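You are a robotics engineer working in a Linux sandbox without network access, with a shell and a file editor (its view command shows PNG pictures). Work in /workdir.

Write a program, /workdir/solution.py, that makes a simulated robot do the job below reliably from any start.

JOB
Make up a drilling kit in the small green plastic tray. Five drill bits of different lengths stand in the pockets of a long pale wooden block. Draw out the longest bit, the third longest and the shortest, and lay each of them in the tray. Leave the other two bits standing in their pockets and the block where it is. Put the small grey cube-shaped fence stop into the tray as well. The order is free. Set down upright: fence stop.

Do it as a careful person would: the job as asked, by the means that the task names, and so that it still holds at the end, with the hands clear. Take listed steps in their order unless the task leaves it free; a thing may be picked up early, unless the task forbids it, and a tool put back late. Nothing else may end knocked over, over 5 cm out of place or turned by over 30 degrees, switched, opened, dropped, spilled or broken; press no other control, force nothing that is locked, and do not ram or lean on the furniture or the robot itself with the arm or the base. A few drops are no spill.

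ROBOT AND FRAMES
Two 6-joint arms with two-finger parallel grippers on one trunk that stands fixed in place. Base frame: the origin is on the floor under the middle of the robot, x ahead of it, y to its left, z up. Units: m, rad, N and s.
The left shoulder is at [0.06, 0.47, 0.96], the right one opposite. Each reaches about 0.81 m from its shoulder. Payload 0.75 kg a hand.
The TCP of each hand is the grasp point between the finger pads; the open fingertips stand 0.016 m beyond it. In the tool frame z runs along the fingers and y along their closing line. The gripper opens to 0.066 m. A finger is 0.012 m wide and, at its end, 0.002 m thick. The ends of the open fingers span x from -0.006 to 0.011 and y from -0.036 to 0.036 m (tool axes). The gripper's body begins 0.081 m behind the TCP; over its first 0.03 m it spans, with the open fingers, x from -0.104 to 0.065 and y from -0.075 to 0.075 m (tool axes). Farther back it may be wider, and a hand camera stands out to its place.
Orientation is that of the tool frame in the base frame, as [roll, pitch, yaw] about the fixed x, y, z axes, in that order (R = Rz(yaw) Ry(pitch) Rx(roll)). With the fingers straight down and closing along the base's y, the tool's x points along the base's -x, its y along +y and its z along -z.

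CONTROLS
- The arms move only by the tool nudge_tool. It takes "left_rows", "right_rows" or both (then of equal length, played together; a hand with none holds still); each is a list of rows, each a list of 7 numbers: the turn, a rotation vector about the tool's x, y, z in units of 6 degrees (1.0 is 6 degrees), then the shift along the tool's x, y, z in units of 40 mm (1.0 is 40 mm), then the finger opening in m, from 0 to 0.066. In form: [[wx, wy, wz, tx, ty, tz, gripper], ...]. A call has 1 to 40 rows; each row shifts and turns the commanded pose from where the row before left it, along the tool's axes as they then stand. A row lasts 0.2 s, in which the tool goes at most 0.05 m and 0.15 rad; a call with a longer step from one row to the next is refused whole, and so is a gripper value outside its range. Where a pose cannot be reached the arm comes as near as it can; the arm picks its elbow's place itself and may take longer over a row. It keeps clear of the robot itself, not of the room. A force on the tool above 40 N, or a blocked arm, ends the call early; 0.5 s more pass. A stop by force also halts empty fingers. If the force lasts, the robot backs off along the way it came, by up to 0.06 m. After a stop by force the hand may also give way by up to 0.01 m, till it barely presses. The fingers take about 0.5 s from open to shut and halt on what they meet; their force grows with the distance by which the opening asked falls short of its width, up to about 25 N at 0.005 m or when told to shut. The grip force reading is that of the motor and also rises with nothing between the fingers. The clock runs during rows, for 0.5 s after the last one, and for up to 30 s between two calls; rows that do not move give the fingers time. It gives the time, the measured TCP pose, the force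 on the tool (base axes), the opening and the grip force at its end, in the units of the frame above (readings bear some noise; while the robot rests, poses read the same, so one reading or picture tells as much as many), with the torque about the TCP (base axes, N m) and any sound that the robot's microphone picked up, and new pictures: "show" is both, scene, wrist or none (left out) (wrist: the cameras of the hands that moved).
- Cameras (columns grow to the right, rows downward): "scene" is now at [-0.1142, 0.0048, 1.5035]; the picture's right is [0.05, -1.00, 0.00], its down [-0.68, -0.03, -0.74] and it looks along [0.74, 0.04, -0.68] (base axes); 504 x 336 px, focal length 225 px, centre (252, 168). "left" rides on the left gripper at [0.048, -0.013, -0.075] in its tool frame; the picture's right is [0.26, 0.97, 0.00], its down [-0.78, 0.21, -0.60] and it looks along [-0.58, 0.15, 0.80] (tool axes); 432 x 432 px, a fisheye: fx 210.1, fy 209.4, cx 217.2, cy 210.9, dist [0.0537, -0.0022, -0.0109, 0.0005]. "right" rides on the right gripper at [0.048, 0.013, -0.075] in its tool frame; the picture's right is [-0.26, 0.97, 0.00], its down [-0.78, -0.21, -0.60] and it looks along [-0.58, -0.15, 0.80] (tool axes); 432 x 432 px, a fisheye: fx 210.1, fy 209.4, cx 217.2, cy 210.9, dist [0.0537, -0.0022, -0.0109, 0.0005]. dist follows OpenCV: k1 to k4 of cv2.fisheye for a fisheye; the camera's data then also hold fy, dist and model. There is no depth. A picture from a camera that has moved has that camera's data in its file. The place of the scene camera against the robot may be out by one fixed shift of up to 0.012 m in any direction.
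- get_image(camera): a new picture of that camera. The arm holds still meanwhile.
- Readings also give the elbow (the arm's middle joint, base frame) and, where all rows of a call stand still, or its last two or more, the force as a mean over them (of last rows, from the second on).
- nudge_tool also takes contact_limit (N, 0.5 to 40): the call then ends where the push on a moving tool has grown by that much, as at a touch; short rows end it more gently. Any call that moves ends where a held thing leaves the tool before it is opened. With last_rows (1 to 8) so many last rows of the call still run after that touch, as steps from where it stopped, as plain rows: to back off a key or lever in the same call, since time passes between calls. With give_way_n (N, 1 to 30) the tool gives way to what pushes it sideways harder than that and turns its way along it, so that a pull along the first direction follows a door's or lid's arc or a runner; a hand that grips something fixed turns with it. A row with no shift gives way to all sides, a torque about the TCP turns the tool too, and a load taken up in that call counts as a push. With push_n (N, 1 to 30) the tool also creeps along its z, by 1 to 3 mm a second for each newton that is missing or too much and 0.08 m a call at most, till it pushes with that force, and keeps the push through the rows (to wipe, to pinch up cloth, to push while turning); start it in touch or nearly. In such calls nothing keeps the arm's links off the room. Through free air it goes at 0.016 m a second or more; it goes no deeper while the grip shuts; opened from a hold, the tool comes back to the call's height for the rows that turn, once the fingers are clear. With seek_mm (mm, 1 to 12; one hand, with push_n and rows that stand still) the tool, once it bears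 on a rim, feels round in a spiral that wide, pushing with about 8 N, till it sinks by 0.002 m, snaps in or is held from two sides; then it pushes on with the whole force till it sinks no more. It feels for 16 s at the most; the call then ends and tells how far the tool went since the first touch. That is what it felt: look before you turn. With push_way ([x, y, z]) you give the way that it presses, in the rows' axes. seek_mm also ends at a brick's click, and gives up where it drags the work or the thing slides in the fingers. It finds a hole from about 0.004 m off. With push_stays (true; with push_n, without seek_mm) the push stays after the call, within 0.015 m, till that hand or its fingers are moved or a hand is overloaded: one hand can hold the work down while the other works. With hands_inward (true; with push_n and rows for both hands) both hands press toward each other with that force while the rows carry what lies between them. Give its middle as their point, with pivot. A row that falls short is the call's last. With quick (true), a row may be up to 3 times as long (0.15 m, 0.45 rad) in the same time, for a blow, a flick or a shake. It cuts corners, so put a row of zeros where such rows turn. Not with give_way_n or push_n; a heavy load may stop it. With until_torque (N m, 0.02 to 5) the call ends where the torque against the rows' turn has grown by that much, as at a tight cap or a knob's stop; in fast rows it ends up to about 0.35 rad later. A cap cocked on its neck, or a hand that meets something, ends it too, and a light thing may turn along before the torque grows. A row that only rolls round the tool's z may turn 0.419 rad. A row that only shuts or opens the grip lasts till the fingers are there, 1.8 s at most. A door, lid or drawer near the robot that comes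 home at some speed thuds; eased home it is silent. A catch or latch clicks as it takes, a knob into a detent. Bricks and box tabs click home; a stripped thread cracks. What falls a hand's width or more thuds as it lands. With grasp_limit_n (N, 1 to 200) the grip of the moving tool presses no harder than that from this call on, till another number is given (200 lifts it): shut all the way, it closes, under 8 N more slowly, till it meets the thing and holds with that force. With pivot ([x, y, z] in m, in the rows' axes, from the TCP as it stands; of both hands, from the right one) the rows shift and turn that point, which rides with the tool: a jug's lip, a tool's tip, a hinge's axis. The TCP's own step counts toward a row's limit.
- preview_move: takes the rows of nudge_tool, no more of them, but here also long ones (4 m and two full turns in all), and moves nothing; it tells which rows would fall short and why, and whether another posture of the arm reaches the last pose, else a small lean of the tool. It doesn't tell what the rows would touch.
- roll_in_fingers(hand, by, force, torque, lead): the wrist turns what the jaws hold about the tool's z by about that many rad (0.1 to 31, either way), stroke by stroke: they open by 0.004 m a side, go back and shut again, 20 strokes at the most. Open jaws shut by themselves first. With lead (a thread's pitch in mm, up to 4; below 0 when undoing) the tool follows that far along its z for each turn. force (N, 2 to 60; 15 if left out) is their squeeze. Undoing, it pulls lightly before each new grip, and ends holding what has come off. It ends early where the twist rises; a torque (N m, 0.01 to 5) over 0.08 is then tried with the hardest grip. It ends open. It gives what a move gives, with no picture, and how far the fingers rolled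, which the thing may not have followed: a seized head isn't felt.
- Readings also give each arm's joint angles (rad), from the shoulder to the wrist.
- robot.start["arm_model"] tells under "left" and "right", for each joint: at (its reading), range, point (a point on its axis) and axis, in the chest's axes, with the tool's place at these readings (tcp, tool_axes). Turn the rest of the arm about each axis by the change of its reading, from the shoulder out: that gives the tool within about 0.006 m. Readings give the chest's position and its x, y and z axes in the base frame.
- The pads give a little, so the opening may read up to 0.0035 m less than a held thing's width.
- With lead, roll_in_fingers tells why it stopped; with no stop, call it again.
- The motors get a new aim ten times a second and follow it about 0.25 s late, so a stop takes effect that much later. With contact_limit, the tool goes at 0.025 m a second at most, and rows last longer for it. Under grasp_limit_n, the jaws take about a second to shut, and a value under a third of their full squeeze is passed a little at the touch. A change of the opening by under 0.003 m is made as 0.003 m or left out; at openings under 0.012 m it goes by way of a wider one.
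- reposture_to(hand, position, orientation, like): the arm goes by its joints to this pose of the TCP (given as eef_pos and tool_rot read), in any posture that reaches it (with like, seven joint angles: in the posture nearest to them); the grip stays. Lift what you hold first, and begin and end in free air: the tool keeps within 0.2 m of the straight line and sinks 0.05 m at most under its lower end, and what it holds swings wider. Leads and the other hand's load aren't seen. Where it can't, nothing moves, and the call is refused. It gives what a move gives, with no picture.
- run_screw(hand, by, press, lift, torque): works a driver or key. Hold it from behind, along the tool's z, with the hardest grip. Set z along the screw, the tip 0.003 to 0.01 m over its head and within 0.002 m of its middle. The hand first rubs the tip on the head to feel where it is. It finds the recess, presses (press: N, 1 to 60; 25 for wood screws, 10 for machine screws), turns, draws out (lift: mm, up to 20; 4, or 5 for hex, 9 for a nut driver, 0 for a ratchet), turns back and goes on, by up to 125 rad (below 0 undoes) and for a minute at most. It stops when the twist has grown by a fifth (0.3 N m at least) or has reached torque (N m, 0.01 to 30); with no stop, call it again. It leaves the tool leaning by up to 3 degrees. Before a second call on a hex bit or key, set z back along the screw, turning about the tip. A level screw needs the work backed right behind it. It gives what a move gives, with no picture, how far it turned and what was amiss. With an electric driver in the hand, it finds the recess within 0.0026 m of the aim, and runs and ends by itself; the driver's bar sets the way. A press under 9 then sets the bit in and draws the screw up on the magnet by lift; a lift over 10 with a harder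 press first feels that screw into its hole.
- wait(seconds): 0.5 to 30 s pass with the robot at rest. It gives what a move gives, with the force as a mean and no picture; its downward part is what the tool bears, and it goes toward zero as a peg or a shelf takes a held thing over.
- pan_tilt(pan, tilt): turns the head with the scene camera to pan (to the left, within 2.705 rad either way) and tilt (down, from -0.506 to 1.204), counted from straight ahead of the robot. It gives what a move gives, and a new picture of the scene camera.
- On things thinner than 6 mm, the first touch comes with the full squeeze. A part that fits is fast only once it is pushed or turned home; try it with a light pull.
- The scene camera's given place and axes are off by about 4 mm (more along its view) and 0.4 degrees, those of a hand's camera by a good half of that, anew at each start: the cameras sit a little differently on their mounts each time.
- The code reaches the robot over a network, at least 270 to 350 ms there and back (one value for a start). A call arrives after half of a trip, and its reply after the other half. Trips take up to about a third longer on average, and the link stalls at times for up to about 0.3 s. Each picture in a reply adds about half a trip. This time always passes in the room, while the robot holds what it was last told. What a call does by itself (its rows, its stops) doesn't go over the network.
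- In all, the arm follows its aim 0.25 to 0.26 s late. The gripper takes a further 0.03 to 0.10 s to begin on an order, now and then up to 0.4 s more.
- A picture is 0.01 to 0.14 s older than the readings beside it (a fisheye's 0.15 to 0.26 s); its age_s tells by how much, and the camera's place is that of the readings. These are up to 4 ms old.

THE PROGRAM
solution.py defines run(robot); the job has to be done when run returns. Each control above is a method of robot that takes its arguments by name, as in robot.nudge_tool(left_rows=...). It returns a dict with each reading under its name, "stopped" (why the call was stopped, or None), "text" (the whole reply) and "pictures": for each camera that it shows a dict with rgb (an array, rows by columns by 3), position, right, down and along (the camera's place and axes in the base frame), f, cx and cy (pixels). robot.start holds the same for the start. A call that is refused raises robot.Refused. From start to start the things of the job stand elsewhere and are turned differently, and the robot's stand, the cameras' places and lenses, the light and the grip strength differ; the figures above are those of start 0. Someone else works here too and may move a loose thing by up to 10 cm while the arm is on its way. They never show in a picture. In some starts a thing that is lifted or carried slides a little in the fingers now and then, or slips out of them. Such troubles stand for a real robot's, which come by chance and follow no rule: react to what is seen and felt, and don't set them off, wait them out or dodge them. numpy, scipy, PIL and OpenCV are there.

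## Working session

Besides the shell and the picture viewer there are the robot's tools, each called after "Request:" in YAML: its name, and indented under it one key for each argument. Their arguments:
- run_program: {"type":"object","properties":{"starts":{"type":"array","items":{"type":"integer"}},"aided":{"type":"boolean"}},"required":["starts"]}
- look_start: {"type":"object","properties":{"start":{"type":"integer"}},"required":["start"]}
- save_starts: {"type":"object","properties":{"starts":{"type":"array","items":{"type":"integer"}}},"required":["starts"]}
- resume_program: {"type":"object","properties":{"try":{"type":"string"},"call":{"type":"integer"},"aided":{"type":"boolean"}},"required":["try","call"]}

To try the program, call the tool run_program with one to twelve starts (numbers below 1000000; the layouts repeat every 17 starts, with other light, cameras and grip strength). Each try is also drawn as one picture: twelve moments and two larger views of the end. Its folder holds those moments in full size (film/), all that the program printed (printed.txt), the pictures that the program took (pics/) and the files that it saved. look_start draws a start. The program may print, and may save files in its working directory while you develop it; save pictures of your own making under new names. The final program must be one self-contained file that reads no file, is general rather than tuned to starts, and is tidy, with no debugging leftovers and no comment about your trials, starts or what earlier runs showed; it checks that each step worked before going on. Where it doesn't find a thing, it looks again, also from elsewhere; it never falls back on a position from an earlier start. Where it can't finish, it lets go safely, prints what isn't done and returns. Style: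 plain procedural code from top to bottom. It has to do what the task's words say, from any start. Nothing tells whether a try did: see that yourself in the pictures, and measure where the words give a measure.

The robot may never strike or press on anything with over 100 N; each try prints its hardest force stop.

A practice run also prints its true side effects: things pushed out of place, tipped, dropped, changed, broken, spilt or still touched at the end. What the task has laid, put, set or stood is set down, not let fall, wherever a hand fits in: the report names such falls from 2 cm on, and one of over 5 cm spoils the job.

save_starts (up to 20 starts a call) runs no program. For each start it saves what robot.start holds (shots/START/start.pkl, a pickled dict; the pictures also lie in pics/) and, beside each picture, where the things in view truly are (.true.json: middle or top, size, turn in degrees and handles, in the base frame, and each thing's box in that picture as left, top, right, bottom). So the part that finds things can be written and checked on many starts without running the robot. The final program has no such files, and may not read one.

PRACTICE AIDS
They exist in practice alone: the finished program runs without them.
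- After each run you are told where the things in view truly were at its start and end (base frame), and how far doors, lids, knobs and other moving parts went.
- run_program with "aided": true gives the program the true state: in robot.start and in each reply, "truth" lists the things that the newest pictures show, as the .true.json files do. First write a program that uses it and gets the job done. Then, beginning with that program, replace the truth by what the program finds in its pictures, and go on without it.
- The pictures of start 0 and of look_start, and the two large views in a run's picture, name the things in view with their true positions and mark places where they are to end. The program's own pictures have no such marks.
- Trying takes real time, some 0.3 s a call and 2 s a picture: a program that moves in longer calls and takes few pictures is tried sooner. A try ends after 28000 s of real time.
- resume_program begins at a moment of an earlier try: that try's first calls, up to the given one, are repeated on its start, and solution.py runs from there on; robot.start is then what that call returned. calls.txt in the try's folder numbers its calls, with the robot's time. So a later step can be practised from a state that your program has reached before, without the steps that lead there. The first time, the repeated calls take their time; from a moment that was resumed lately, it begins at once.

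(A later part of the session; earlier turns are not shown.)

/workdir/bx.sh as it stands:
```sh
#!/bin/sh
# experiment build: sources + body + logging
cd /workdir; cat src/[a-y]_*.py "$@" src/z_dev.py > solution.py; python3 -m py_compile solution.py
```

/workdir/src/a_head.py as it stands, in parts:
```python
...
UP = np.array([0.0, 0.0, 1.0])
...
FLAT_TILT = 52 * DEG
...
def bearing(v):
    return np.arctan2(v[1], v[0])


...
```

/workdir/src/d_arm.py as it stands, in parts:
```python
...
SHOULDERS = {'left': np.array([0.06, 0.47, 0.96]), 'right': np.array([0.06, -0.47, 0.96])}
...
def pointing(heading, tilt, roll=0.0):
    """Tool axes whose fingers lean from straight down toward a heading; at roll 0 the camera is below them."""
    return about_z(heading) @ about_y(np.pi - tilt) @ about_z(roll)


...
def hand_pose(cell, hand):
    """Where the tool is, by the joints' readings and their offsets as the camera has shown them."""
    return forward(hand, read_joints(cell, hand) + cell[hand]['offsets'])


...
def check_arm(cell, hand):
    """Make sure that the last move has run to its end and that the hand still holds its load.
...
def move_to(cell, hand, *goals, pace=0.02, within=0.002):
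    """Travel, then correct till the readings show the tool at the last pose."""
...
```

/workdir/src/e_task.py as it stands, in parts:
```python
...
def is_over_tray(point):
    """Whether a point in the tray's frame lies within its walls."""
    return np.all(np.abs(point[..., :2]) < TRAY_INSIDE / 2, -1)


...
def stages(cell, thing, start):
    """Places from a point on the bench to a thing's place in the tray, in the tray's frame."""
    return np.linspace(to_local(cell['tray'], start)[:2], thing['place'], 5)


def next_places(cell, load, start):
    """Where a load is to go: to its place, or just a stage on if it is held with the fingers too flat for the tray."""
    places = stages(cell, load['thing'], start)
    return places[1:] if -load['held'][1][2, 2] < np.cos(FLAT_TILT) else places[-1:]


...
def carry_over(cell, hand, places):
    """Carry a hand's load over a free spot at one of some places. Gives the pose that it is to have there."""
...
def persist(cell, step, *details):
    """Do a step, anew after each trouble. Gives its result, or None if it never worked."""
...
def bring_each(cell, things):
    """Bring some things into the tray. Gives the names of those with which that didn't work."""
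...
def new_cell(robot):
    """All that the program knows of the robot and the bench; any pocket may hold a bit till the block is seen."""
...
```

```bash
cd /workdir && cat src/b_view.py src/c_find.py
```

```text
# ---------------------------------------------------------------- pictures

def balanced(rgb):
    """A picture without its colour cast. In a room of wood and greens, the coolest parts are the grey ones."""
    colours = blur(rgb, 1.5).reshape(-1, 3)
    colours = colours[(colours.mean(1) > 35) & (colours.max(1) < 230)] + 1
    ratios = colours / colours[:, 1:2]
    coolness = ratios[:, 2] * np.sqrt(ratios[:, 0])
    grey = np.median(ratios[coolness >= np.percentile(coolness, 83)], 0)
    return np.minimum(rgb * grey.mean() / grey, 255)


def make_view(picture):
    """A picture with its camera's pose; 'hidden' marks the pixels that show nothing of the room."""
    u, _, vt = np.linalg.svd(np.array([picture['right'], picture['down'], picture['along']], float).T)
    rgb = balanced(np.asarray(picture['rgb'], np.float32))
    view = {'rgb': rgb, 'pose': (np.array(picture['position'], float), u @ vt),
            'focal': np.array([picture['f'], picture.get('fy', picture['f'])]),
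            'centre': np.array([picture['cx'], picture['cy']]) - 0.5,
            'dist': picture['dist'] if picture.get('model') == 'fisheye' else None,
            'hidden': np.zeros(rgb.shape[:2], np.float32)}
    if view['dist'] is not None:
        rows, columns = np.indices(rgb.shape[:2])
        view['hidden'][np.hypot(columns - view['centre'][0], rows - view['centre'][1]) > 1.04 * picture['f']] = 1
    return view


def project(view, points):
    local = to_local(view['pose'], points)
    xy, z = local[..., :2], local[..., 2:]
    if view['dist'] is None:
        return view['centre'] + view['focal'] * xy / np.maximum(z, 1e-6)
    radius = np.linalg.norm(xy, axis=-1, keepdims=True) + 1e-12
    angle = np.minimum(np.arctan2(radius, z), 1.6)
    bend = np.polyval([*view['dist'][::-1], 1], angle ** 2)
    return view['centre'] + view['focal'] * xy * angle * bend / radius


def sample(image, pixels, outside=0.0):
    return ndimage.map_coordinates(image, [pixels[..., 1], pixels[..., 0]], order=1, cval=outside)


def is_seen(view, pixels):
    return sample(view['hidden'], pixels, 1.0) < 0.01


def blur(image, sigma):
    return cv2.GaussianBlur(image, (0, 0), sigma)


def disc(width):
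    return cv2.getStructuringElement(cv2.MORPH_ELLIPSE, (int(width) | 1, int(width) | 1))


def outline(corners, eye, step, trim=0.1):
    """Points and tangents round the silhouette of a convex body, the body to the tangents' right."""
    rays = corners - eye
    ahead = unit(unit(rays).mean(0))
    across = unit(np.cross(ahead, [0.3, 0.5, 0.8]))
    flat = rays @ np.array([across, np.cross(ahead, across)]).T / np.maximum(rays @ ahead, 1e-4)[:, None]
    ring = corners[cv2.convexHull((flat * 1000).astype(np.float32), returnPoints=False)[:, 0]]
    points, tangents = [], []
    for a, b in zip(ring, np.roll(ring, -1, 0)):
        for share in np.linspace(trim, 1 - trim, max(2, int(np.linalg.norm(b - a) / step))):
            points.append(a + share * (b - a))
            tangents.append(unit(b - a))
    return np.array(points), np.array(tangents)


def silhouette(view, corners, grow=0):
    """The mask of a convex body, given by its corners in the base frame."""
    mask = np.zeros(view['hidden'].shape, np.uint8)
    ring = project(view, outline(corners, view['pose'][0], 0.004, 0.0)[0])
    cv2.fillPoly(mask, [np.round(ring).astype(np.int32)], 1)
    return (cv2.dilate(mask, disc(2 * grow)) if grow else mask).astype(np.float32)


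def hide(view, corners, grow=4):
    """The same view with a convex body masked out."""
    return dict(view, hidden=np.maximum(view['hidden'], silhouette(view, corners, grow)))


def greenness(view):
    """High on the tray's walls, less so on its floor, near zero on the mat and low on wood."""
    r, g, b = cv2.split(blur(view['rgb'], 0.7))
    return np.clip(3.5 * (g - np.maximum(r, b)) / (g + 30), -0.5, 1.2)


def greyness(view):
    """High on bare light metal, low on the mat, on wood and in the tray."""
    r, g, b = cv2.split(blur(view['rgb'], 0.7))
    return np.clip((2 * (b - g) - np.maximum(g - r, 2 * (r - g))) / 60, -2, 0.3)


def darkness(view):
    return -blur(view['rgb'], 0.6).mean(2) / 100


def lightness(view):
    return np.log(blur(view['rgb'], 0.7).mean(2) + 10)


def thin_darkness(view, width):
    """By what share each pixel is darker than its surroundings, for marks under so many pixels wide.

    Red is left out, as the bits mirror the wood and have more of it than the mat.
    """
    grey = blur(view['rgb'], 0.6)[..., 1:].mean(2)
    return 1 - (grey + 10) / (cv2.morphologyEx(grey, cv2.MORPH_CLOSE, disc(width)) + 10)


# ---------------------------------------------------------------- fitting a model to a picture

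def cross_sections(view, image, points, tangents, offsets):
    """The image's values across a model's lines, at offsets in pixels to each line's right."""
    pixels = project(view, points)
    along = unit(project(view, points + 1e-4 * tangents) - pixels)
    normals = np.stack([-along[:, 1], along[:, 0]], 1)
    spots = pixels[:, None] + offsets[:, None] * normals[:, None]
    values = np.mean([sample(image, spots + s * along[:, None]) for s in (-1.5, 0, 1.5)], 0)
    return pixels, normals, values, is_seen(view, spots)


def best_match(pixels, normals, response, offsets, least):
    """Where each cross section responds most, with a weight that is 0 where it responds too little."""
    rows = np.arange(len(response))
    best = np.argmax(response * (1 - 0.4 * (offsets / offsets.max()) ** 2), 1)
    around = np.clip(best[:, None] + np.arange(-3, 4), 0, len(offsets) - 1)
    peak = response[rows, best]
    share = np.maximum(response[rows[:, None], around] - 0.6 * peak[:, None], 1e-9)
    offset = (share * offsets[around]).sum(1) / share.sum(1)
    return pixels + offset[:, None] * normals, normals, np.clip(peak / least - 1, 0, 1)


def match_edges(view, image, points, tangents, reach, least):
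    """Find, near a model's edges, the steps up of the image toward the body."""
    offsets = span(reach + 4, 0.5)
    pixels, normals, values, seen = cross_sections(view, image, points, tangents, offsets)
    step = ndimage.gaussian_filter1d(values, 2.4, axis=1, order=1) * 6
    step *= ndimage.minimum_filter1d(seen, 9, axis=1)
    return best_match(pixels, normals, step[:, 8:-8], offsets[8:-8], least)


def refine(view, pose, match, reaches, slack):
    """Move a pose till a model lies on what `match` finds, in ever narrower searches.

    match(pose, reach) gives model points, their pixels as found, the normals and the weights.
    slack is how far the pose may be off: three lengths and three angles, in base axes.
    Returns the pose and, for each model point in view, whether it came to lie on its match.
    """
    start, slack, change = pose, np.asarray(slack, float), np.zeros(6)

    def moved(by):
        return start[0] + by[:3], turn(by[3:]) @ start[1]

    def misfit(by):
        return ((project(view, to_base(moved(by), points)) - found) * normals).sum(1)

    for reach in reaches:
        points, found, normals, weights = match(moved(change), reach)
        for softness in (reach, reach / 2, max(0.7, reach / 4)):
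            error = misfit(change)
            slope = np.stack([(misfit(change + d) - error) / 1e-5 for d in np.eye(6) * 1e-5], 1)
            trust = 0.5 * weights / (1 + (error / softness) ** 2) ** 2
            change = change - np.linalg.solve(slope.T * trust @ slope + np.diag(slack ** -2.0),
                                              slope.T @ (trust * error) + change / slack ** 2)
    in_view = is_seen(view, project(view, to_base(moved(change), points)))
    return moved(change), ((weights > 0.2) & (np.abs(misfit(change)) < 1.3))[in_view]


def fit_contours(view, contours, pose, reaches, slack):
    """Fit a body to steps in images. Each of contours is an image, the least step in it that counts
    and a function that gives points and tangents of the body as seen from a point."""
    def match(pose, reach):
        parts = []
        for image, least, contour in contours:
            points, tangents = contour(to_local(pose, view['pose'][0]))
            parts.append((points, *match_edges(view, image, to_base(pose, points), tangents @ pose[1].T, reach, least)))
        return map(np.concatenate, zip(*parts))

    return refine(view, pose, match, reaches, slack)


def best_placing(view, pose, score, shifts, yaws):
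    """The best of a grid of shifts (own axes) and turns; score takes a function from model points to pixels."""
    best = (-np.inf, pose)
    for yaw in yaws:
        axes = pose[1] @ about_z(yaw)
        origins = to_base(pose, shifts)
        marks = score(lambda points: project(view, origins[:, None] + points @ axes.T))
        if marks.max() > best[0]:
            best = (marks.max(), (origins[marks.argmax()], axes))
    return best


# ---------------------------------------------------------------- the fingers in their camera

def finger_bodies(shape, gap):
    return [(shape + [0, gap / 2, 0]) * [1, side, 1] for side in (-1, 1)]


def fit_fingers(view, tool, gap):
    """The camera's pose in the tool frame, as the fingers in its picture show it; None if they don't show well."""
    image = np.clip(darkness(view), -1.1, 0)

    def match(pose, reach):
        eye = to_local(pose, view['pose'][0])
        points, tangents = map(np.vstack, zip(*[outline(body, eye, 0.0015, 0.03)
                                                for body in finger_bodies(FINGER_END, gap)]))
        end = points[:, 2] > -0.02
        points, tangents = points[end], tangents[end]
        return (points, *match_edges(view, image, to_base(pose, points), tangents @ pose[1].T, reach, 0.1))

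    pose, good = refine(view, tool, match, (14, 9, 5, 3, 2), [0.003] * 3 + [0.3 * DEG] * 3)
    return relative(pose, view['pose']) if good.mean() > 0.8 else None


# ---------------------------------------------------------------- finding the things

def plan_image(view, image, z, xs, ys):
    """An image as it lies on the level plane at height z."""
    return sample(image, project(view, grid(xs, ys, [z]))).reshape(len(xs), len(ys))


def bench_grid(step):
    """Coordinates along x and y over the space before the robot."""
    return np.arange(0.2, 1.0, step), np.arange(-0.65, 0.65, step)


def peaks(score, width, count):
    """The best places of a plan image, each the best in a window of some width, as (score, row, column)."""
    tops = np.argwhere(score == ndimage.maximum_filter(score, width))
    return sorted(((score[i, j], i, j) for i, j in tops), reverse=True)[:count]


def contrast_score(view, image, contour, pose, margin):
    """A score for best_placing: how much higher an image is just inside a contour than just outside."""
    eye = to_local(pose, view['pose'][0])
    points, tangents = contour(eye)
    inward = unit(np.cross(points - eye, tangents)) * margin

    def score(pixels_of):
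        inner, outer = pixels_of(points + inward), pixels_of(points - inward)
        seen = is_seen(view, inner) & is_seen(view, outer)
        return ((sample(image, inner) - sample(image, outer)) * seen).mean(1)

    return score


def tray_contour(eye):
    """The tray's outline without the foot of its long sides, where a label may hide the green."""
    points, tangents = outline(box_corners(TRAY_SIZE), eye, 0.004)
    green = (points[:, 2] > 0.001) | (np.abs(points[:, 0]) > 0.078)
    return points[green], tangents[green]


def tray_seam(eye):
    """The seam between the tray's light floor and its darker walls, as far as the rim doesn't hide it."""
    points, tangents = outline(box_corners(np.append(TRAY_INSIDE + 0.002, 0)) + TRAY_SEAM * UP, eye, 0.004, 0.04)
    at_rim = points + (eye - points) * (TRAY_SIZE[2] - TRAY_SEAM) / (eye[2] - TRAY_SEAM)
    shows = np.all(np.abs(at_rim[:, :2]) < TRAY_INSIDE / 2 - 0.003, 1)
    return points[shows], tangents[shows]


def stands_out(image, inner, outer):
    """By how much an image's mean over a disc exceeds that over a ring round it; widths are in pixels."""
    ring = (disc(outer + 10) - np.pad(disc(outer), 5)).astype(np.float32)
    return cv2.filter2D(image, -1, disc(inner) / disc(inner).sum()) - cv2.filter2D(image, -1, ring / ring.sum())


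def spot_trays(view):
    """Places, best first, where a picture of the whole bench shows something like the tray."""
    xs, ys = bench_grid(0.004)
    green, found = np.maximum(greenness(view), 0), []
    for _, i, j in peaks(stands_out(plan_image(view, green, BENCH_Z + 0.015, xs, ys), 45, 63), 49, 2):
        placings = []
        for yaw in np.arange(0, 180, 4) * DEG:
            pose = standing(xs[i], ys[j], yaw)
            score = contrast_score(view, green, tray_contour, pose, 0.008)
            placings.append(best_placing(view, pose, score, grid(span(0.044, 0.004), span(0.028, 0.004), [0]), [0]))
        found.append(max(placings, key=lambda placing: placing[0]))
    return [pose for mark, pose in sorted(found, key=lambda placing: -placing[0]) if mark > 0.33]


def fit_tray(view, guess, *reaches):
    """The tray in a hand camera's picture, within the first that will do of some reaches of a guess, or None."""
    green = greenness(view)
    contours = [(green, 0.12, tray_contour), (lightness(view), 0.06, tray_seam)]
    score = contrast_score(view, blur(np.maximum(green, 0), 2), tray_contour, guess, 0.006)
    slack = np.array([0.01, 0.01, 0.005, 2 * DEG, 2 * DEG, 4 * DEG]) * reaches[0] / 0.036

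    def fit(pose):
        return fit_contours(view, contours, pose, (16, 10, 6, 3, 2), slack)

    fits = [fit(guess)]
    for reach in reaches:
        if fits[-1][1].sum() < 150 or fits[-1][1].mean() < 0.9:
            shifts = grid(span(reach, reach / 12), span(reach, reach / 12), span(reaches[0] / 3, 0.012))
            fits.append(fit(fit(best_placing(view, guess, score, shifts, span(200 * reach, 4) * DEG)[1])[0]))
    pose, good = max(fits, key=lambda fit: 2 * fit[1].sum() - len(fit[1]))
    return pose if good.sum() > 50 and good.mean() > 0.7 else None


def spot_blocks(view):
    """Places, best first, where a picture of the whole bench shows a row of thin upright things."""
    xs, ys = bench_grid(0.003)
    dark = np.minimum(thin_darkness(view, 7), 0.45)
    pale = blur(cv2.morphologyEx(view['rgb'][..., 0], cv2.MORPH_CLOSE, disc(7)), 2)
    top = BENCH_Z + BLOCK_SIZE[2]
    pockets = plan_image(view, dark, top, xs, ys)
    posts = np.mean([plan_image(view, dark, top + z, xs, ys) for z in np.arange(0.01, 0.06, 0.007)], 0)
    on_wood = np.clip(plan_image(view, pale, top, xs, ys) / np.percentile(pale, 90), 0, 1) ** 2
    yaws = np.arange(0, 180, 3) * DEG
    scores = []
    for yaw in yaws:
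        def moved(image, x, y=0.0):
            di, dj = (about_z(yaw) @ [x, y, 0])[:2] / 0.003
            return cv2.warpAffine(image, np.float32([[1, 0, -dj], [0, 1, -di]]), image.shape[::-1])

        hole = pockets - np.maximum(moved(pockets, 0.015), moved(pockets, -0.015))
        post = posts - np.maximum(moved(posts, 0.015), moved(posts, -0.015))
        score = sum(moved(hole, x) for x in POCKETS_X) + sum(moved(post, x) for x in POCKETS_X[1:-1])
        scores.append(score * np.min([moved(on_wood, x) for x in POCKETS_X], 0))
    scores = np.array(scores)
    return [standing(xs[i], ys[j], yaws[scores[:, i, j].argmax()])
            for score, i, j in peaks(scores.max(0), 39, 3) if score > 0.3]


def pocket_edges(eye, filled):
    """Points and tangents on the pockets' rims; a bit hides the far part of its pocket."""
    points, tangents = [], []
    for number, x in enumerate(POCKETS_X):
        for quarter in range(4):
            tangent, outward = about_z(quarter * np.pi / 2)[:, :2].T
            for share in (-0.3, 0, 0.3):
                offset = POCKET_WIDTH * (0.5 * outward + share * tangent)
                if number not in filled or offset @ unit((eye - [x, 0, 0]) * [1, 1, 0]) > 0.001:
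                    points.append(offset + [x, 0, BLOCK_SIZE[2]])
                    tangents.append(tangent)
    return np.array(points), np.array(tangents)


def match_lines(view, image, points, tangents, reach, least):
    """Find, near a model's lines, the middles of the ridges of an image."""
    offsets = span(reach + 10, 0.5)
    pixels, normals, values, seen = cross_sections(view, image, points, tangents, offsets)
    ridge = ndimage.gaussian_filter1d(values, 5, axis=1) * ndimage.minimum_filter1d(seen, 21, axis=1)
    return best_match(pixels, normals, ridge[:, 20:-20], offsets[20:-20], least)


def fit_block(view, guess, filled, reach):
    """The block in a hand camera's picture, within `reach` of a guess, or None.

    filled lists the pockets known to hold a bit; None if that isn't known yet.
    """
    dark = thin_darkness(view, 27)
    soft = blur(dark, 1.5)
    eye = to_local(guess, view['pose'][0])
    near = np.array([0, np.sign(eye[1]), 0])
    mouths = np.array([[x, 0, BLOCK_SIZE[2]] for x in POCKETS_X])

    def score(pixels_of):
        middle = pixels_of(mouths + 0.002 * near)
        around = [sample(soft, pixels_of(mouths + by)) for by in ([0.013, 0, 0], [-0.013, 0, 0], 0.013 * near)]
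        return (np.minimum(sample(soft, middle) - np.max(around, 0), 0.3) * is_seen(view, middle)).sum(1)

    def match(pose, reach):
        points, tangents = pocket_edges(to_local(pose, view['pose'][0]), range(1, 6) if filled is None else filled)
        found = match_edges(view, dark, to_base(pose, points), tangents @ pose[1].T, reach, 0.08)
        if not filled:
            return (points, *found)
        shafts = grid(POCKETS_X[list(filled)], [0], BLOCK_SIZE[2] + np.arange(0.012, 0.056, 0.003))
        lines = match_lines(view, dark, to_base(pose, shafts), pose[1][:, 2], reach, 0.12)
        return (np.vstack([points, shafts]), np.vstack([found[0], lines[0]]), np.vstack([found[1], lines[1]]),
                np.concatenate([found[2], 0.3 * lines[2]]))

    pose = best_placing(view, guess, score, grid(span(reach, 0.003), span(reach, 0.003), span(reach / 2, 0.005)),
                        span(max(2, 200 * reach), 2) * DEG)[1]
    pose, good = refine(view, pose, match, (5, 4, 3, 2), [0.01, 0.01, 0.01, 2.5 * DEG, 2.5 * DEG, 5 * DEG])
    return pose if good.sum() > 30 and good.mean() > 0.65 else None


def standing_bit(view, block, pocket):
    """The length of the bit in a pocket (0 if it is empty, None if it is hidden) and its lean along the row."""
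    dark = thin_darkness(view, 27)
    heights = np.arange(BLOCK_SIZE[2] + 0.012, 0.15, 0.001)

    def across(lean, by):
        points = grid(POCKETS_X[pocket] + by, [0], heights)
        points[:, 0] += lean * (points[:, 2] - BLOCK_SIZE[2] / 2)
        pixels = project(view, to_base(block, points)).reshape(len(by), -1, 2)
        return sample(dark, pixels) * is_seen(view, pixels), is_seen(view, pixels)

    lean = max(span(0.22, 0.02), key=lambda lean: across(lean, span(0.002, 0.0005))[0][:, :45].mean())
    middle, seen = across(lean, span(0.004, 0.0005))
    sides = [across(lean, side * np.array([0.008, 0.009, 0.010]))[0].min(0) for side in (-1, 1)]
    contrast = middle.max(0) - np.maximum(*sides)
    usual = np.median(contrast[:30])
    end = np.argmax(np.cumsum(np.minimum(contrast, usual) - 0.4 * usual))
    if usual < 0.15:
        return (0.0 if seen[:, :30].mean() > 0.8 else None), 0.0
    return (heights[end] - POCKET_FLOOR if seen[:, end:end + 5].all() else None), lean


def spot_stops(view):
    """Places, best first, where a picture of the whole bench shows a small light grey thing."""
    xs, ys = bench_grid(0.003)
    light = np.clip(blur(view['rgb'], 0.7).mean(2) / np.percentile(view['rgb'], 85), 0, 1)
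    grey = plan_image(view, np.clip(greyness(view) + 0.7, 0, 0.7) * light, BENCH_Z + 0.03, xs, ys)
    ring = (disc(35) - np.pad(disc(25), 5)).astype(np.float32)
    on_bench = cv2.filter2D(plan_image(view, (light > 0.6).astype(np.float32), BENCH_Z + 0.03, xs, ys), -1,
                            ring / ring.sum())
    score = cv2.filter2D(grey, -1, disc(13) / disc(13).sum()) - cv2.filter2D(grey, -1, ring / ring.sum())
    score *= on_bench
    return [standing(xs[i], ys[j], 0.0) for score, i, j in peaks(score, 26, 3) if score > 0.1]


def stop_outline(eye):
    return outline(box_corners(STOP_SIZE - 0.001) + 0.0005 * UP, eye, 0.0015)


def stop_bevels(eye, up):
    """The lines where the stop's bright bevels end on its darker faces, which are those that look up less."""
    faces = [way for way in np.vstack([np.eye(3), -np.eye(3)])
             if (eye - STOP_MIDDLE) @ way > STOP_SIZE @ np.abs(way) / 2 + 0.01]
    lines = [(STOP_MIDDLE + STOP_SIZE * ((light + dark) / 2 + share * np.cross(dark, light)) - 0.002 * light,
              np.cross(dark, light))
             for light, dark in itertools.permutations(faces, 2) if (light - dark) @ up > 0.3
             for share in np.linspace(-0.4, 0.4, 25)]
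    return np.reshape(lines, (-1, 2, 3)).swapaxes(0, 1)


def is_upright(pose):
    return pose[1][2, 2] > np.cos(12 * DEG)


def rests_flat(pose):
    return np.abs(pose[1][2]).max() > np.cos(12 * DEG)


def settle_stop(view, starts, floor):
    """The best fit, from some poses, of the stop's body on a floor and its mark; None and 0 if it isn't the stop."""
    grey, light, corners = greyness(view), lightness(view), box_corners(STOP_SIZE)
    best, best_mark = None, 0
    for start in starts:
        contours = [(grey, 0.08, stop_outline), (light, 0.03, lambda eye: stop_bevels(eye, start[1][2]))]
        lean = DEG if rests_flat(start) else 8 * DEG
        pose, good = fit_contours(view, contours, start, (8, 5, 3, 2), [0.015, 0.015, 0.005, lean, lean, 15 * DEG])
        body = (silhouette(view, to_base(pose, corners)) > 0) & (view['hidden'] == 0)
        if good.sum() > 70 and body.any() and rests_flat(pose) == rests_flat(start):
            colour = np.median(view['rgb'][body & (light >= np.percentile(light[body], 70))], 0)
            mark = good.mean() - ((to_base(pose, corners)[:, 2].min() - floor) / 0.035) ** 2
            if mark > max(best_mark, 0.68) and colour.max() > max(100, 5 * np.ptp(colour)):
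                best, best_mark = pose, mark
    if best and is_upright(best):
        best = best[0], about_z(bearing(best[1][:, 0]))
    return best, best_mark


def stop_starts(view, poses, count):
    """The best few of some poses of the stop, each shifted to where its outline has the most contrast."""
    soft = blur(np.maximum(greyness(view), -1.2), 2)
    shifts = grid(span(0.012, 0.003), span(0.012, 0.003), span(0.004, 0.004))
    placings = [best_placing(view, pose, contrast_score(view, soft, stop_outline, pose, 0.003), shifts @ pose[1], [0])
                for pose in poses]
    return [pose for _, pose in sorted(placings, key=lambda placing: -placing[0])[:count]]


def grey_spot(view, point, reach):
    """The point on the level of a point, and within reach of it, where something like a grey cube stands."""
    pose = point, np.eye(3)
    score = contrast_score(view, blur(np.maximum(greyness(view), -1.2), 4),
                           lambda eye: outline(box_corners(0.04), eye, 0.008), pose, 0.008)
    return best_placing(view, pose, score, grid(span(reach, 0.005), span(reach, 0.005), [0]), [0])[1][0]


def toppled_poses(spot):
    """The ways in which the stop may rest at a spot on a side or an edge."""
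    angles = np.arange(0, 180, 15) * DEG
    turns = [about_z(yaw) @ about_y(tip) @ np.roll(np.eye(3), edge, 0)
             for edge, tip, yaw in itertools.product(range(3), angles, angles)]
    poses = [(spot + STOP_SIZE @ np.abs(axes[2]) / 2 * UP - axes @ STOP_MIDDLE, axes) for axes in turns]
    return [pose for pose in poses if not rests_flat(pose) or abs(pose[1][2, 2]) < 0.5]


def right_way_up(view, pose, likely):
    """Of the four poses that a toppled stop's body looks alike in, the one that its knob shows.

    Where the knob is out of sight, it is the one whose top faces most nearly a likely way.
    """
    busy = ndimage.gaussian_gradient_magnitude(lightness(view), 0.7)
    knob = box_corners(np.array([0.009, 0.005, 0.009])) + [0, 0.022, KNOB_HEIGHT - 0.0045]

    def mark(way):
        faces_us = unit(to_local(way, view['pose'][0]) - STOP_MIDDLE)[1] > 0.55
        shows = 100 * busy[silhouette(view, to_base(way, knob)) > 0].mean() - 6.5 if faces_us else 0
        return way[1][:, 2] @ likely + shows

    flips = map(np.diag, ([1, 1, 1], [-1, -1, 1], [1, -1, -1], [-1, 1, -1]))
    return max((chain(pose, (STOP_MIDDLE - flip @ STOP_MIDDLE, flip)) for flip in flips), key=mark)


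def fit_stop(view, point):
    """The stop's body in a hand camera's picture, near a point on the bench, however it rests; or None."""
    spots = np.unique([grey_spot(view, point, reach) for reach in (0.04, 0.12)], axis=0)
    starts = [start for spot in spots
              for start in stop_starts(view, [(spot, about_z(yaw)) for yaw in span(85, 10) * DEG], 4)]
    upright, mark = settle_stop(view, starts, point[2])
    if mark > 0.88:
        return upright
    starts = [start for spot, flat in itertools.product(spots, (True, False))
              for start in stop_starts(view, [pose for pose in toppled_poses(spot) if rests_flat(pose) == flat], 8)]
    toppled, toppled_mark = settle_stop(view, starts, point[2])
    return toppled if toppled_mark > max(0.88, mark + 0.12) else upright


def refit_stop(view, guess):
    """The stop's body close to a guess, or None."""
    nearby = stop_starts(view, [(guess[0], about_z(yaw) @ guess[1]) for yaw in span(8, 8) * DEG], 1)
    return settle_stop(view, [guess, *nearby], to_base(guess, box_corners(STOP_SIZE))[:, 2].min())[0]


def fit_held_stop(view, guess):
    """The stop's body in the fingers, between which it may have slid down from a guess; or None."""
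    return refit_stop(view, *stop_starts(view, [shifted(guess, -drop * UP) for drop in (0, 0.01, 0.02)], 1))


def dullness(view):
    """By what share each pixel has less colour than its surroundings: high on thin steel things."""
    rgb = blur(view['rgb'], 0.7)
    around = np.ptp(cv2.medianBlur(rgb.astype(np.uint8), 45), axis=2).astype(np.float32)
    return np.maximum(around - np.ptp(rgb, axis=2), 0) / (around + 25)


def fit_lying_bit(view, near, reach, length):
    """The likeliest level pose of a bit of some length within `reach` of a point, and its mark from 0 to 1."""
    step = 0.0015
    xs, ys = (near[axis] + span(reach + length, step) for axis in (0, 1))
    seen = plan_image(view, 1 - view['hidden'], near[2], xs, ys)
    dull = plan_image(view, np.minimum(dullness(view), 0.6) / 0.6, near[2], xs, ys) * seen
    offsets = span(length / 2 + 0.015, step)
    spots = grid(offsets, offsets, [0])
    best = (-np.inf, None)
    for yaw in np.arange(0, 180, 3) * DEG:
        x, y = (spots @ about_z(yaw))[:, :2].T

        def mean_over(part, least):
            kernel = part.reshape(len(offsets), -1) / part.sum()
            return cv2.filter2D(dull, -1, kernel) / np.maximum(cv2.filter2D(seen, -1, kernel), least)

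        beside = [mean_over((np.abs(x) < length / 2) & (np.abs(y - side) < 0.0015), 0.3) for side in (-0.009, 0.009)]
        beyond = mean_over((np.abs(np.abs(x) - length / 2 - 0.008) < 0.006) & (np.abs(y) < 0.0015), 0.3)
        marks = mean_over((np.abs(x) < length / 2) & (np.abs(y) < 0.0015), 0.8) - sum(beside) / 2 - beyond / 4
        marks[np.hypot(*np.meshgrid(xs - near[0], ys - near[1], indexing='ij')) > reach] = -np.inf
        i, j = np.unravel_index(marks.argmax(), marks.shape)
        if marks[i, j] > best[0]:
            best = (marks[i, j], (np.array([xs[i], ys[j], near[2]]), about_z(yaw)))
    return best[1], best[0]
```

```bash
cd /workdir && python3 - <<'E'
def sub(f,a,b):
    s=open(f).read(); assert s.count(a)==1,(f,a,s.count(a)); open(f,'w').write(s.replace(a,b))
sub('src/e_task.py','''    """Where a load is to go: to its place, or just a stage on if it is held with the fingers too flat for the tray."""
    places = stages(cell, load['thing'], start)
    return places[1:] if -load['held'][1][2, 2] < np.cos(FLAT_TILT) else places[-1:]
''','''    """Where a load is to go, best first. Fingers that lie flat hardly fit into the tray, so they take a thing from
    the bench only a stage on, to where it can be gripped more steeply."""
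    places = stages(cell, load['thing'], start)
    if -load['held'][1][2, 2] > np.cos(FLAT_TILT):
        return places[-1:]
    return places[::-1] if is_over_tray(places[0]) else places[1:]
''')
E
for f in x_stop.py x_drop.py x_drop2.py x_letgo.py; do echo "## $f"; cat $f; done; for r in 025 026 027 029 033 037; do ls -d runs/${r}_* | tr '\n' ' '; echo; done
```

```text
## x_stop.py

def run(robot):
    cell = new_cell(robot)
    print(bring_each(cell, cell['things']))
    persist(cell, park_both)
## x_drop.py

def run(robot):
    cell = logged_cell(robot)
    hand = [h for h in SHOULDERS if cell[h]['load']][0]
    thing = cell[hand]['load']['thing']
    cell['reply'] = robot.nudge_tool(**{hand + '_rows': [[0, 0, 0, 0, 0, 0, min(0.066, read_gap(cell, hand) + 0.014)]] * 5})
    cell['reply'] = robot.nudge_tool(**{hand + '_rows': [[0, 0, 0, 0, 0, 0, 0.0]] * 3})
    persist(cell, lambda cell: print(read_gap(cell, hand)) or check_arm(cell, hand))
    print([t['name'] for t in bring_each(cell, [thing])])
    persist(cell, park_both)
## x_drop2.py

def run(robot):
    cell = logged_cell(robot)
    hand = [h for h in SHOULDERS if cell[h]['load']][0]
    thing = cell[hand]['load']['thing']
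    tool = hand_pose(cell, hand)
    move_to(cell, hand, shifted(tool, cell['block'][1] @ [0.0, 0.04, 0.0]), (tool[0] + cell["block"][1] @ [-0.09, 0.035, -0.05], turn(cell["block"][1][:, 0] * 0.6) @ tool[1]), within=0.01)
    cell['reply'] = robot.nudge_tool(**{hand + '_rows': [[0, 0, 0, 0, 0, 0, min(0.066, read_gap(cell, hand) + 0.014)]] * 5})
    cell['reply'] = robot.nudge_tool(**{hand + '_rows': [[0, 0, 0, 0, 0, 0, 0.0]] * 3})
    persist(cell, lambda cell: print(read_gap(cell, hand)) or check_arm(cell, hand))
    print([t['name'] for t in bring_each(cell, [thing])])
    persist(cell, park_both)


def persist(cell, step, *details):
    for _ in range(3):
        try:
            return step(cell, *details)
        except (Trouble, cell['robot'].Refused) as trouble:
            print(f'Trouble: {trouble}.')
## x_letgo.py

def run(robot):
    cell = logged_cell(robot)
    hand = [h for h in SHOULDERS if cell[h]['load']][0]
    thing = cell[hand]['load']['thing']
    print(persist(cell, let_go))
    print([t['name'] for t in bring_each(cell, [thing])])
    persist(cell, park_both)


def persist(cell, step, *details):
    for _ in range(3):
        try:
            return step(cell, *details)
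        except (Trouble, cell['robot'].Refused) as trouble:
            print(f'Trouble: {trouble}.')
runs/025_start120 
runs/026_start129 
runs/027_start135 runs/027_start144 runs/027_start150 runs/027_start152 

runs/033_start1014 
runs/037_start144 runs/037_start177 runs/037_start183 ls: cannot access 'runs/029_*': No such file or directory
```

```bash
cd /workdir && cat > x_topple.py <<'E'

def run(robot):
    cell = new_cell(robot)
    persist(cell, find_block)
    stop = cell['things'][0]
    hand = persist(cell, take, stop)
    k = int(abs(robot.start['left_eef_pos'][0]) * 1e4)
    place = [(0.056, -0.026), (0.0, 0.0), (0.04, 0.03), (0.15, -0.03), (0.07, -0.04), (0.03, -0.115)][k % 6]
    print('drop at', place)
    def drop(cell):
        spot = carry_over(cell, hand, [place])
        tool = hand_pose(cell, hand)
        axes = pointing(bearing(tool[0] - SHOULDERS[hand]), 0.0)
        tilt = np.arccos(-tool[1][2, 2])
        move_to(cell, hand, (tool[0] + 0.012 * UP, pointing(bearing(tool[0] - SHOULDERS[hand]), tilt + 0.75 if tilt < 0.55 else tilt - 0.75)), within=0.02)
    persist(cell, drop)
    cell['reply'] = robot.nudge_tool(**{hand + '_rows': [[0, 0, 0, 0, 0, 0, 0.066]] * 5})
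    cell['reply'] = robot.nudge_tool(**{hand + '_rows': [[0, 0, 0, 0, 0, 0, 0.0]] * 3})
    print([(t['centre'], t.get('tilt'), t['yaw']) for t in cell['reply'].get('truth', []) if t['name'] == 'fence stop' and 'centre' in t])
    persist(cell, lambda cell: check_arm(cell, hand) or True)
    print(bring_each(cell, [stop]))
    persist(cell, park_both)
E
./bx.sh x_topple.py
```

```text
(no output)
```

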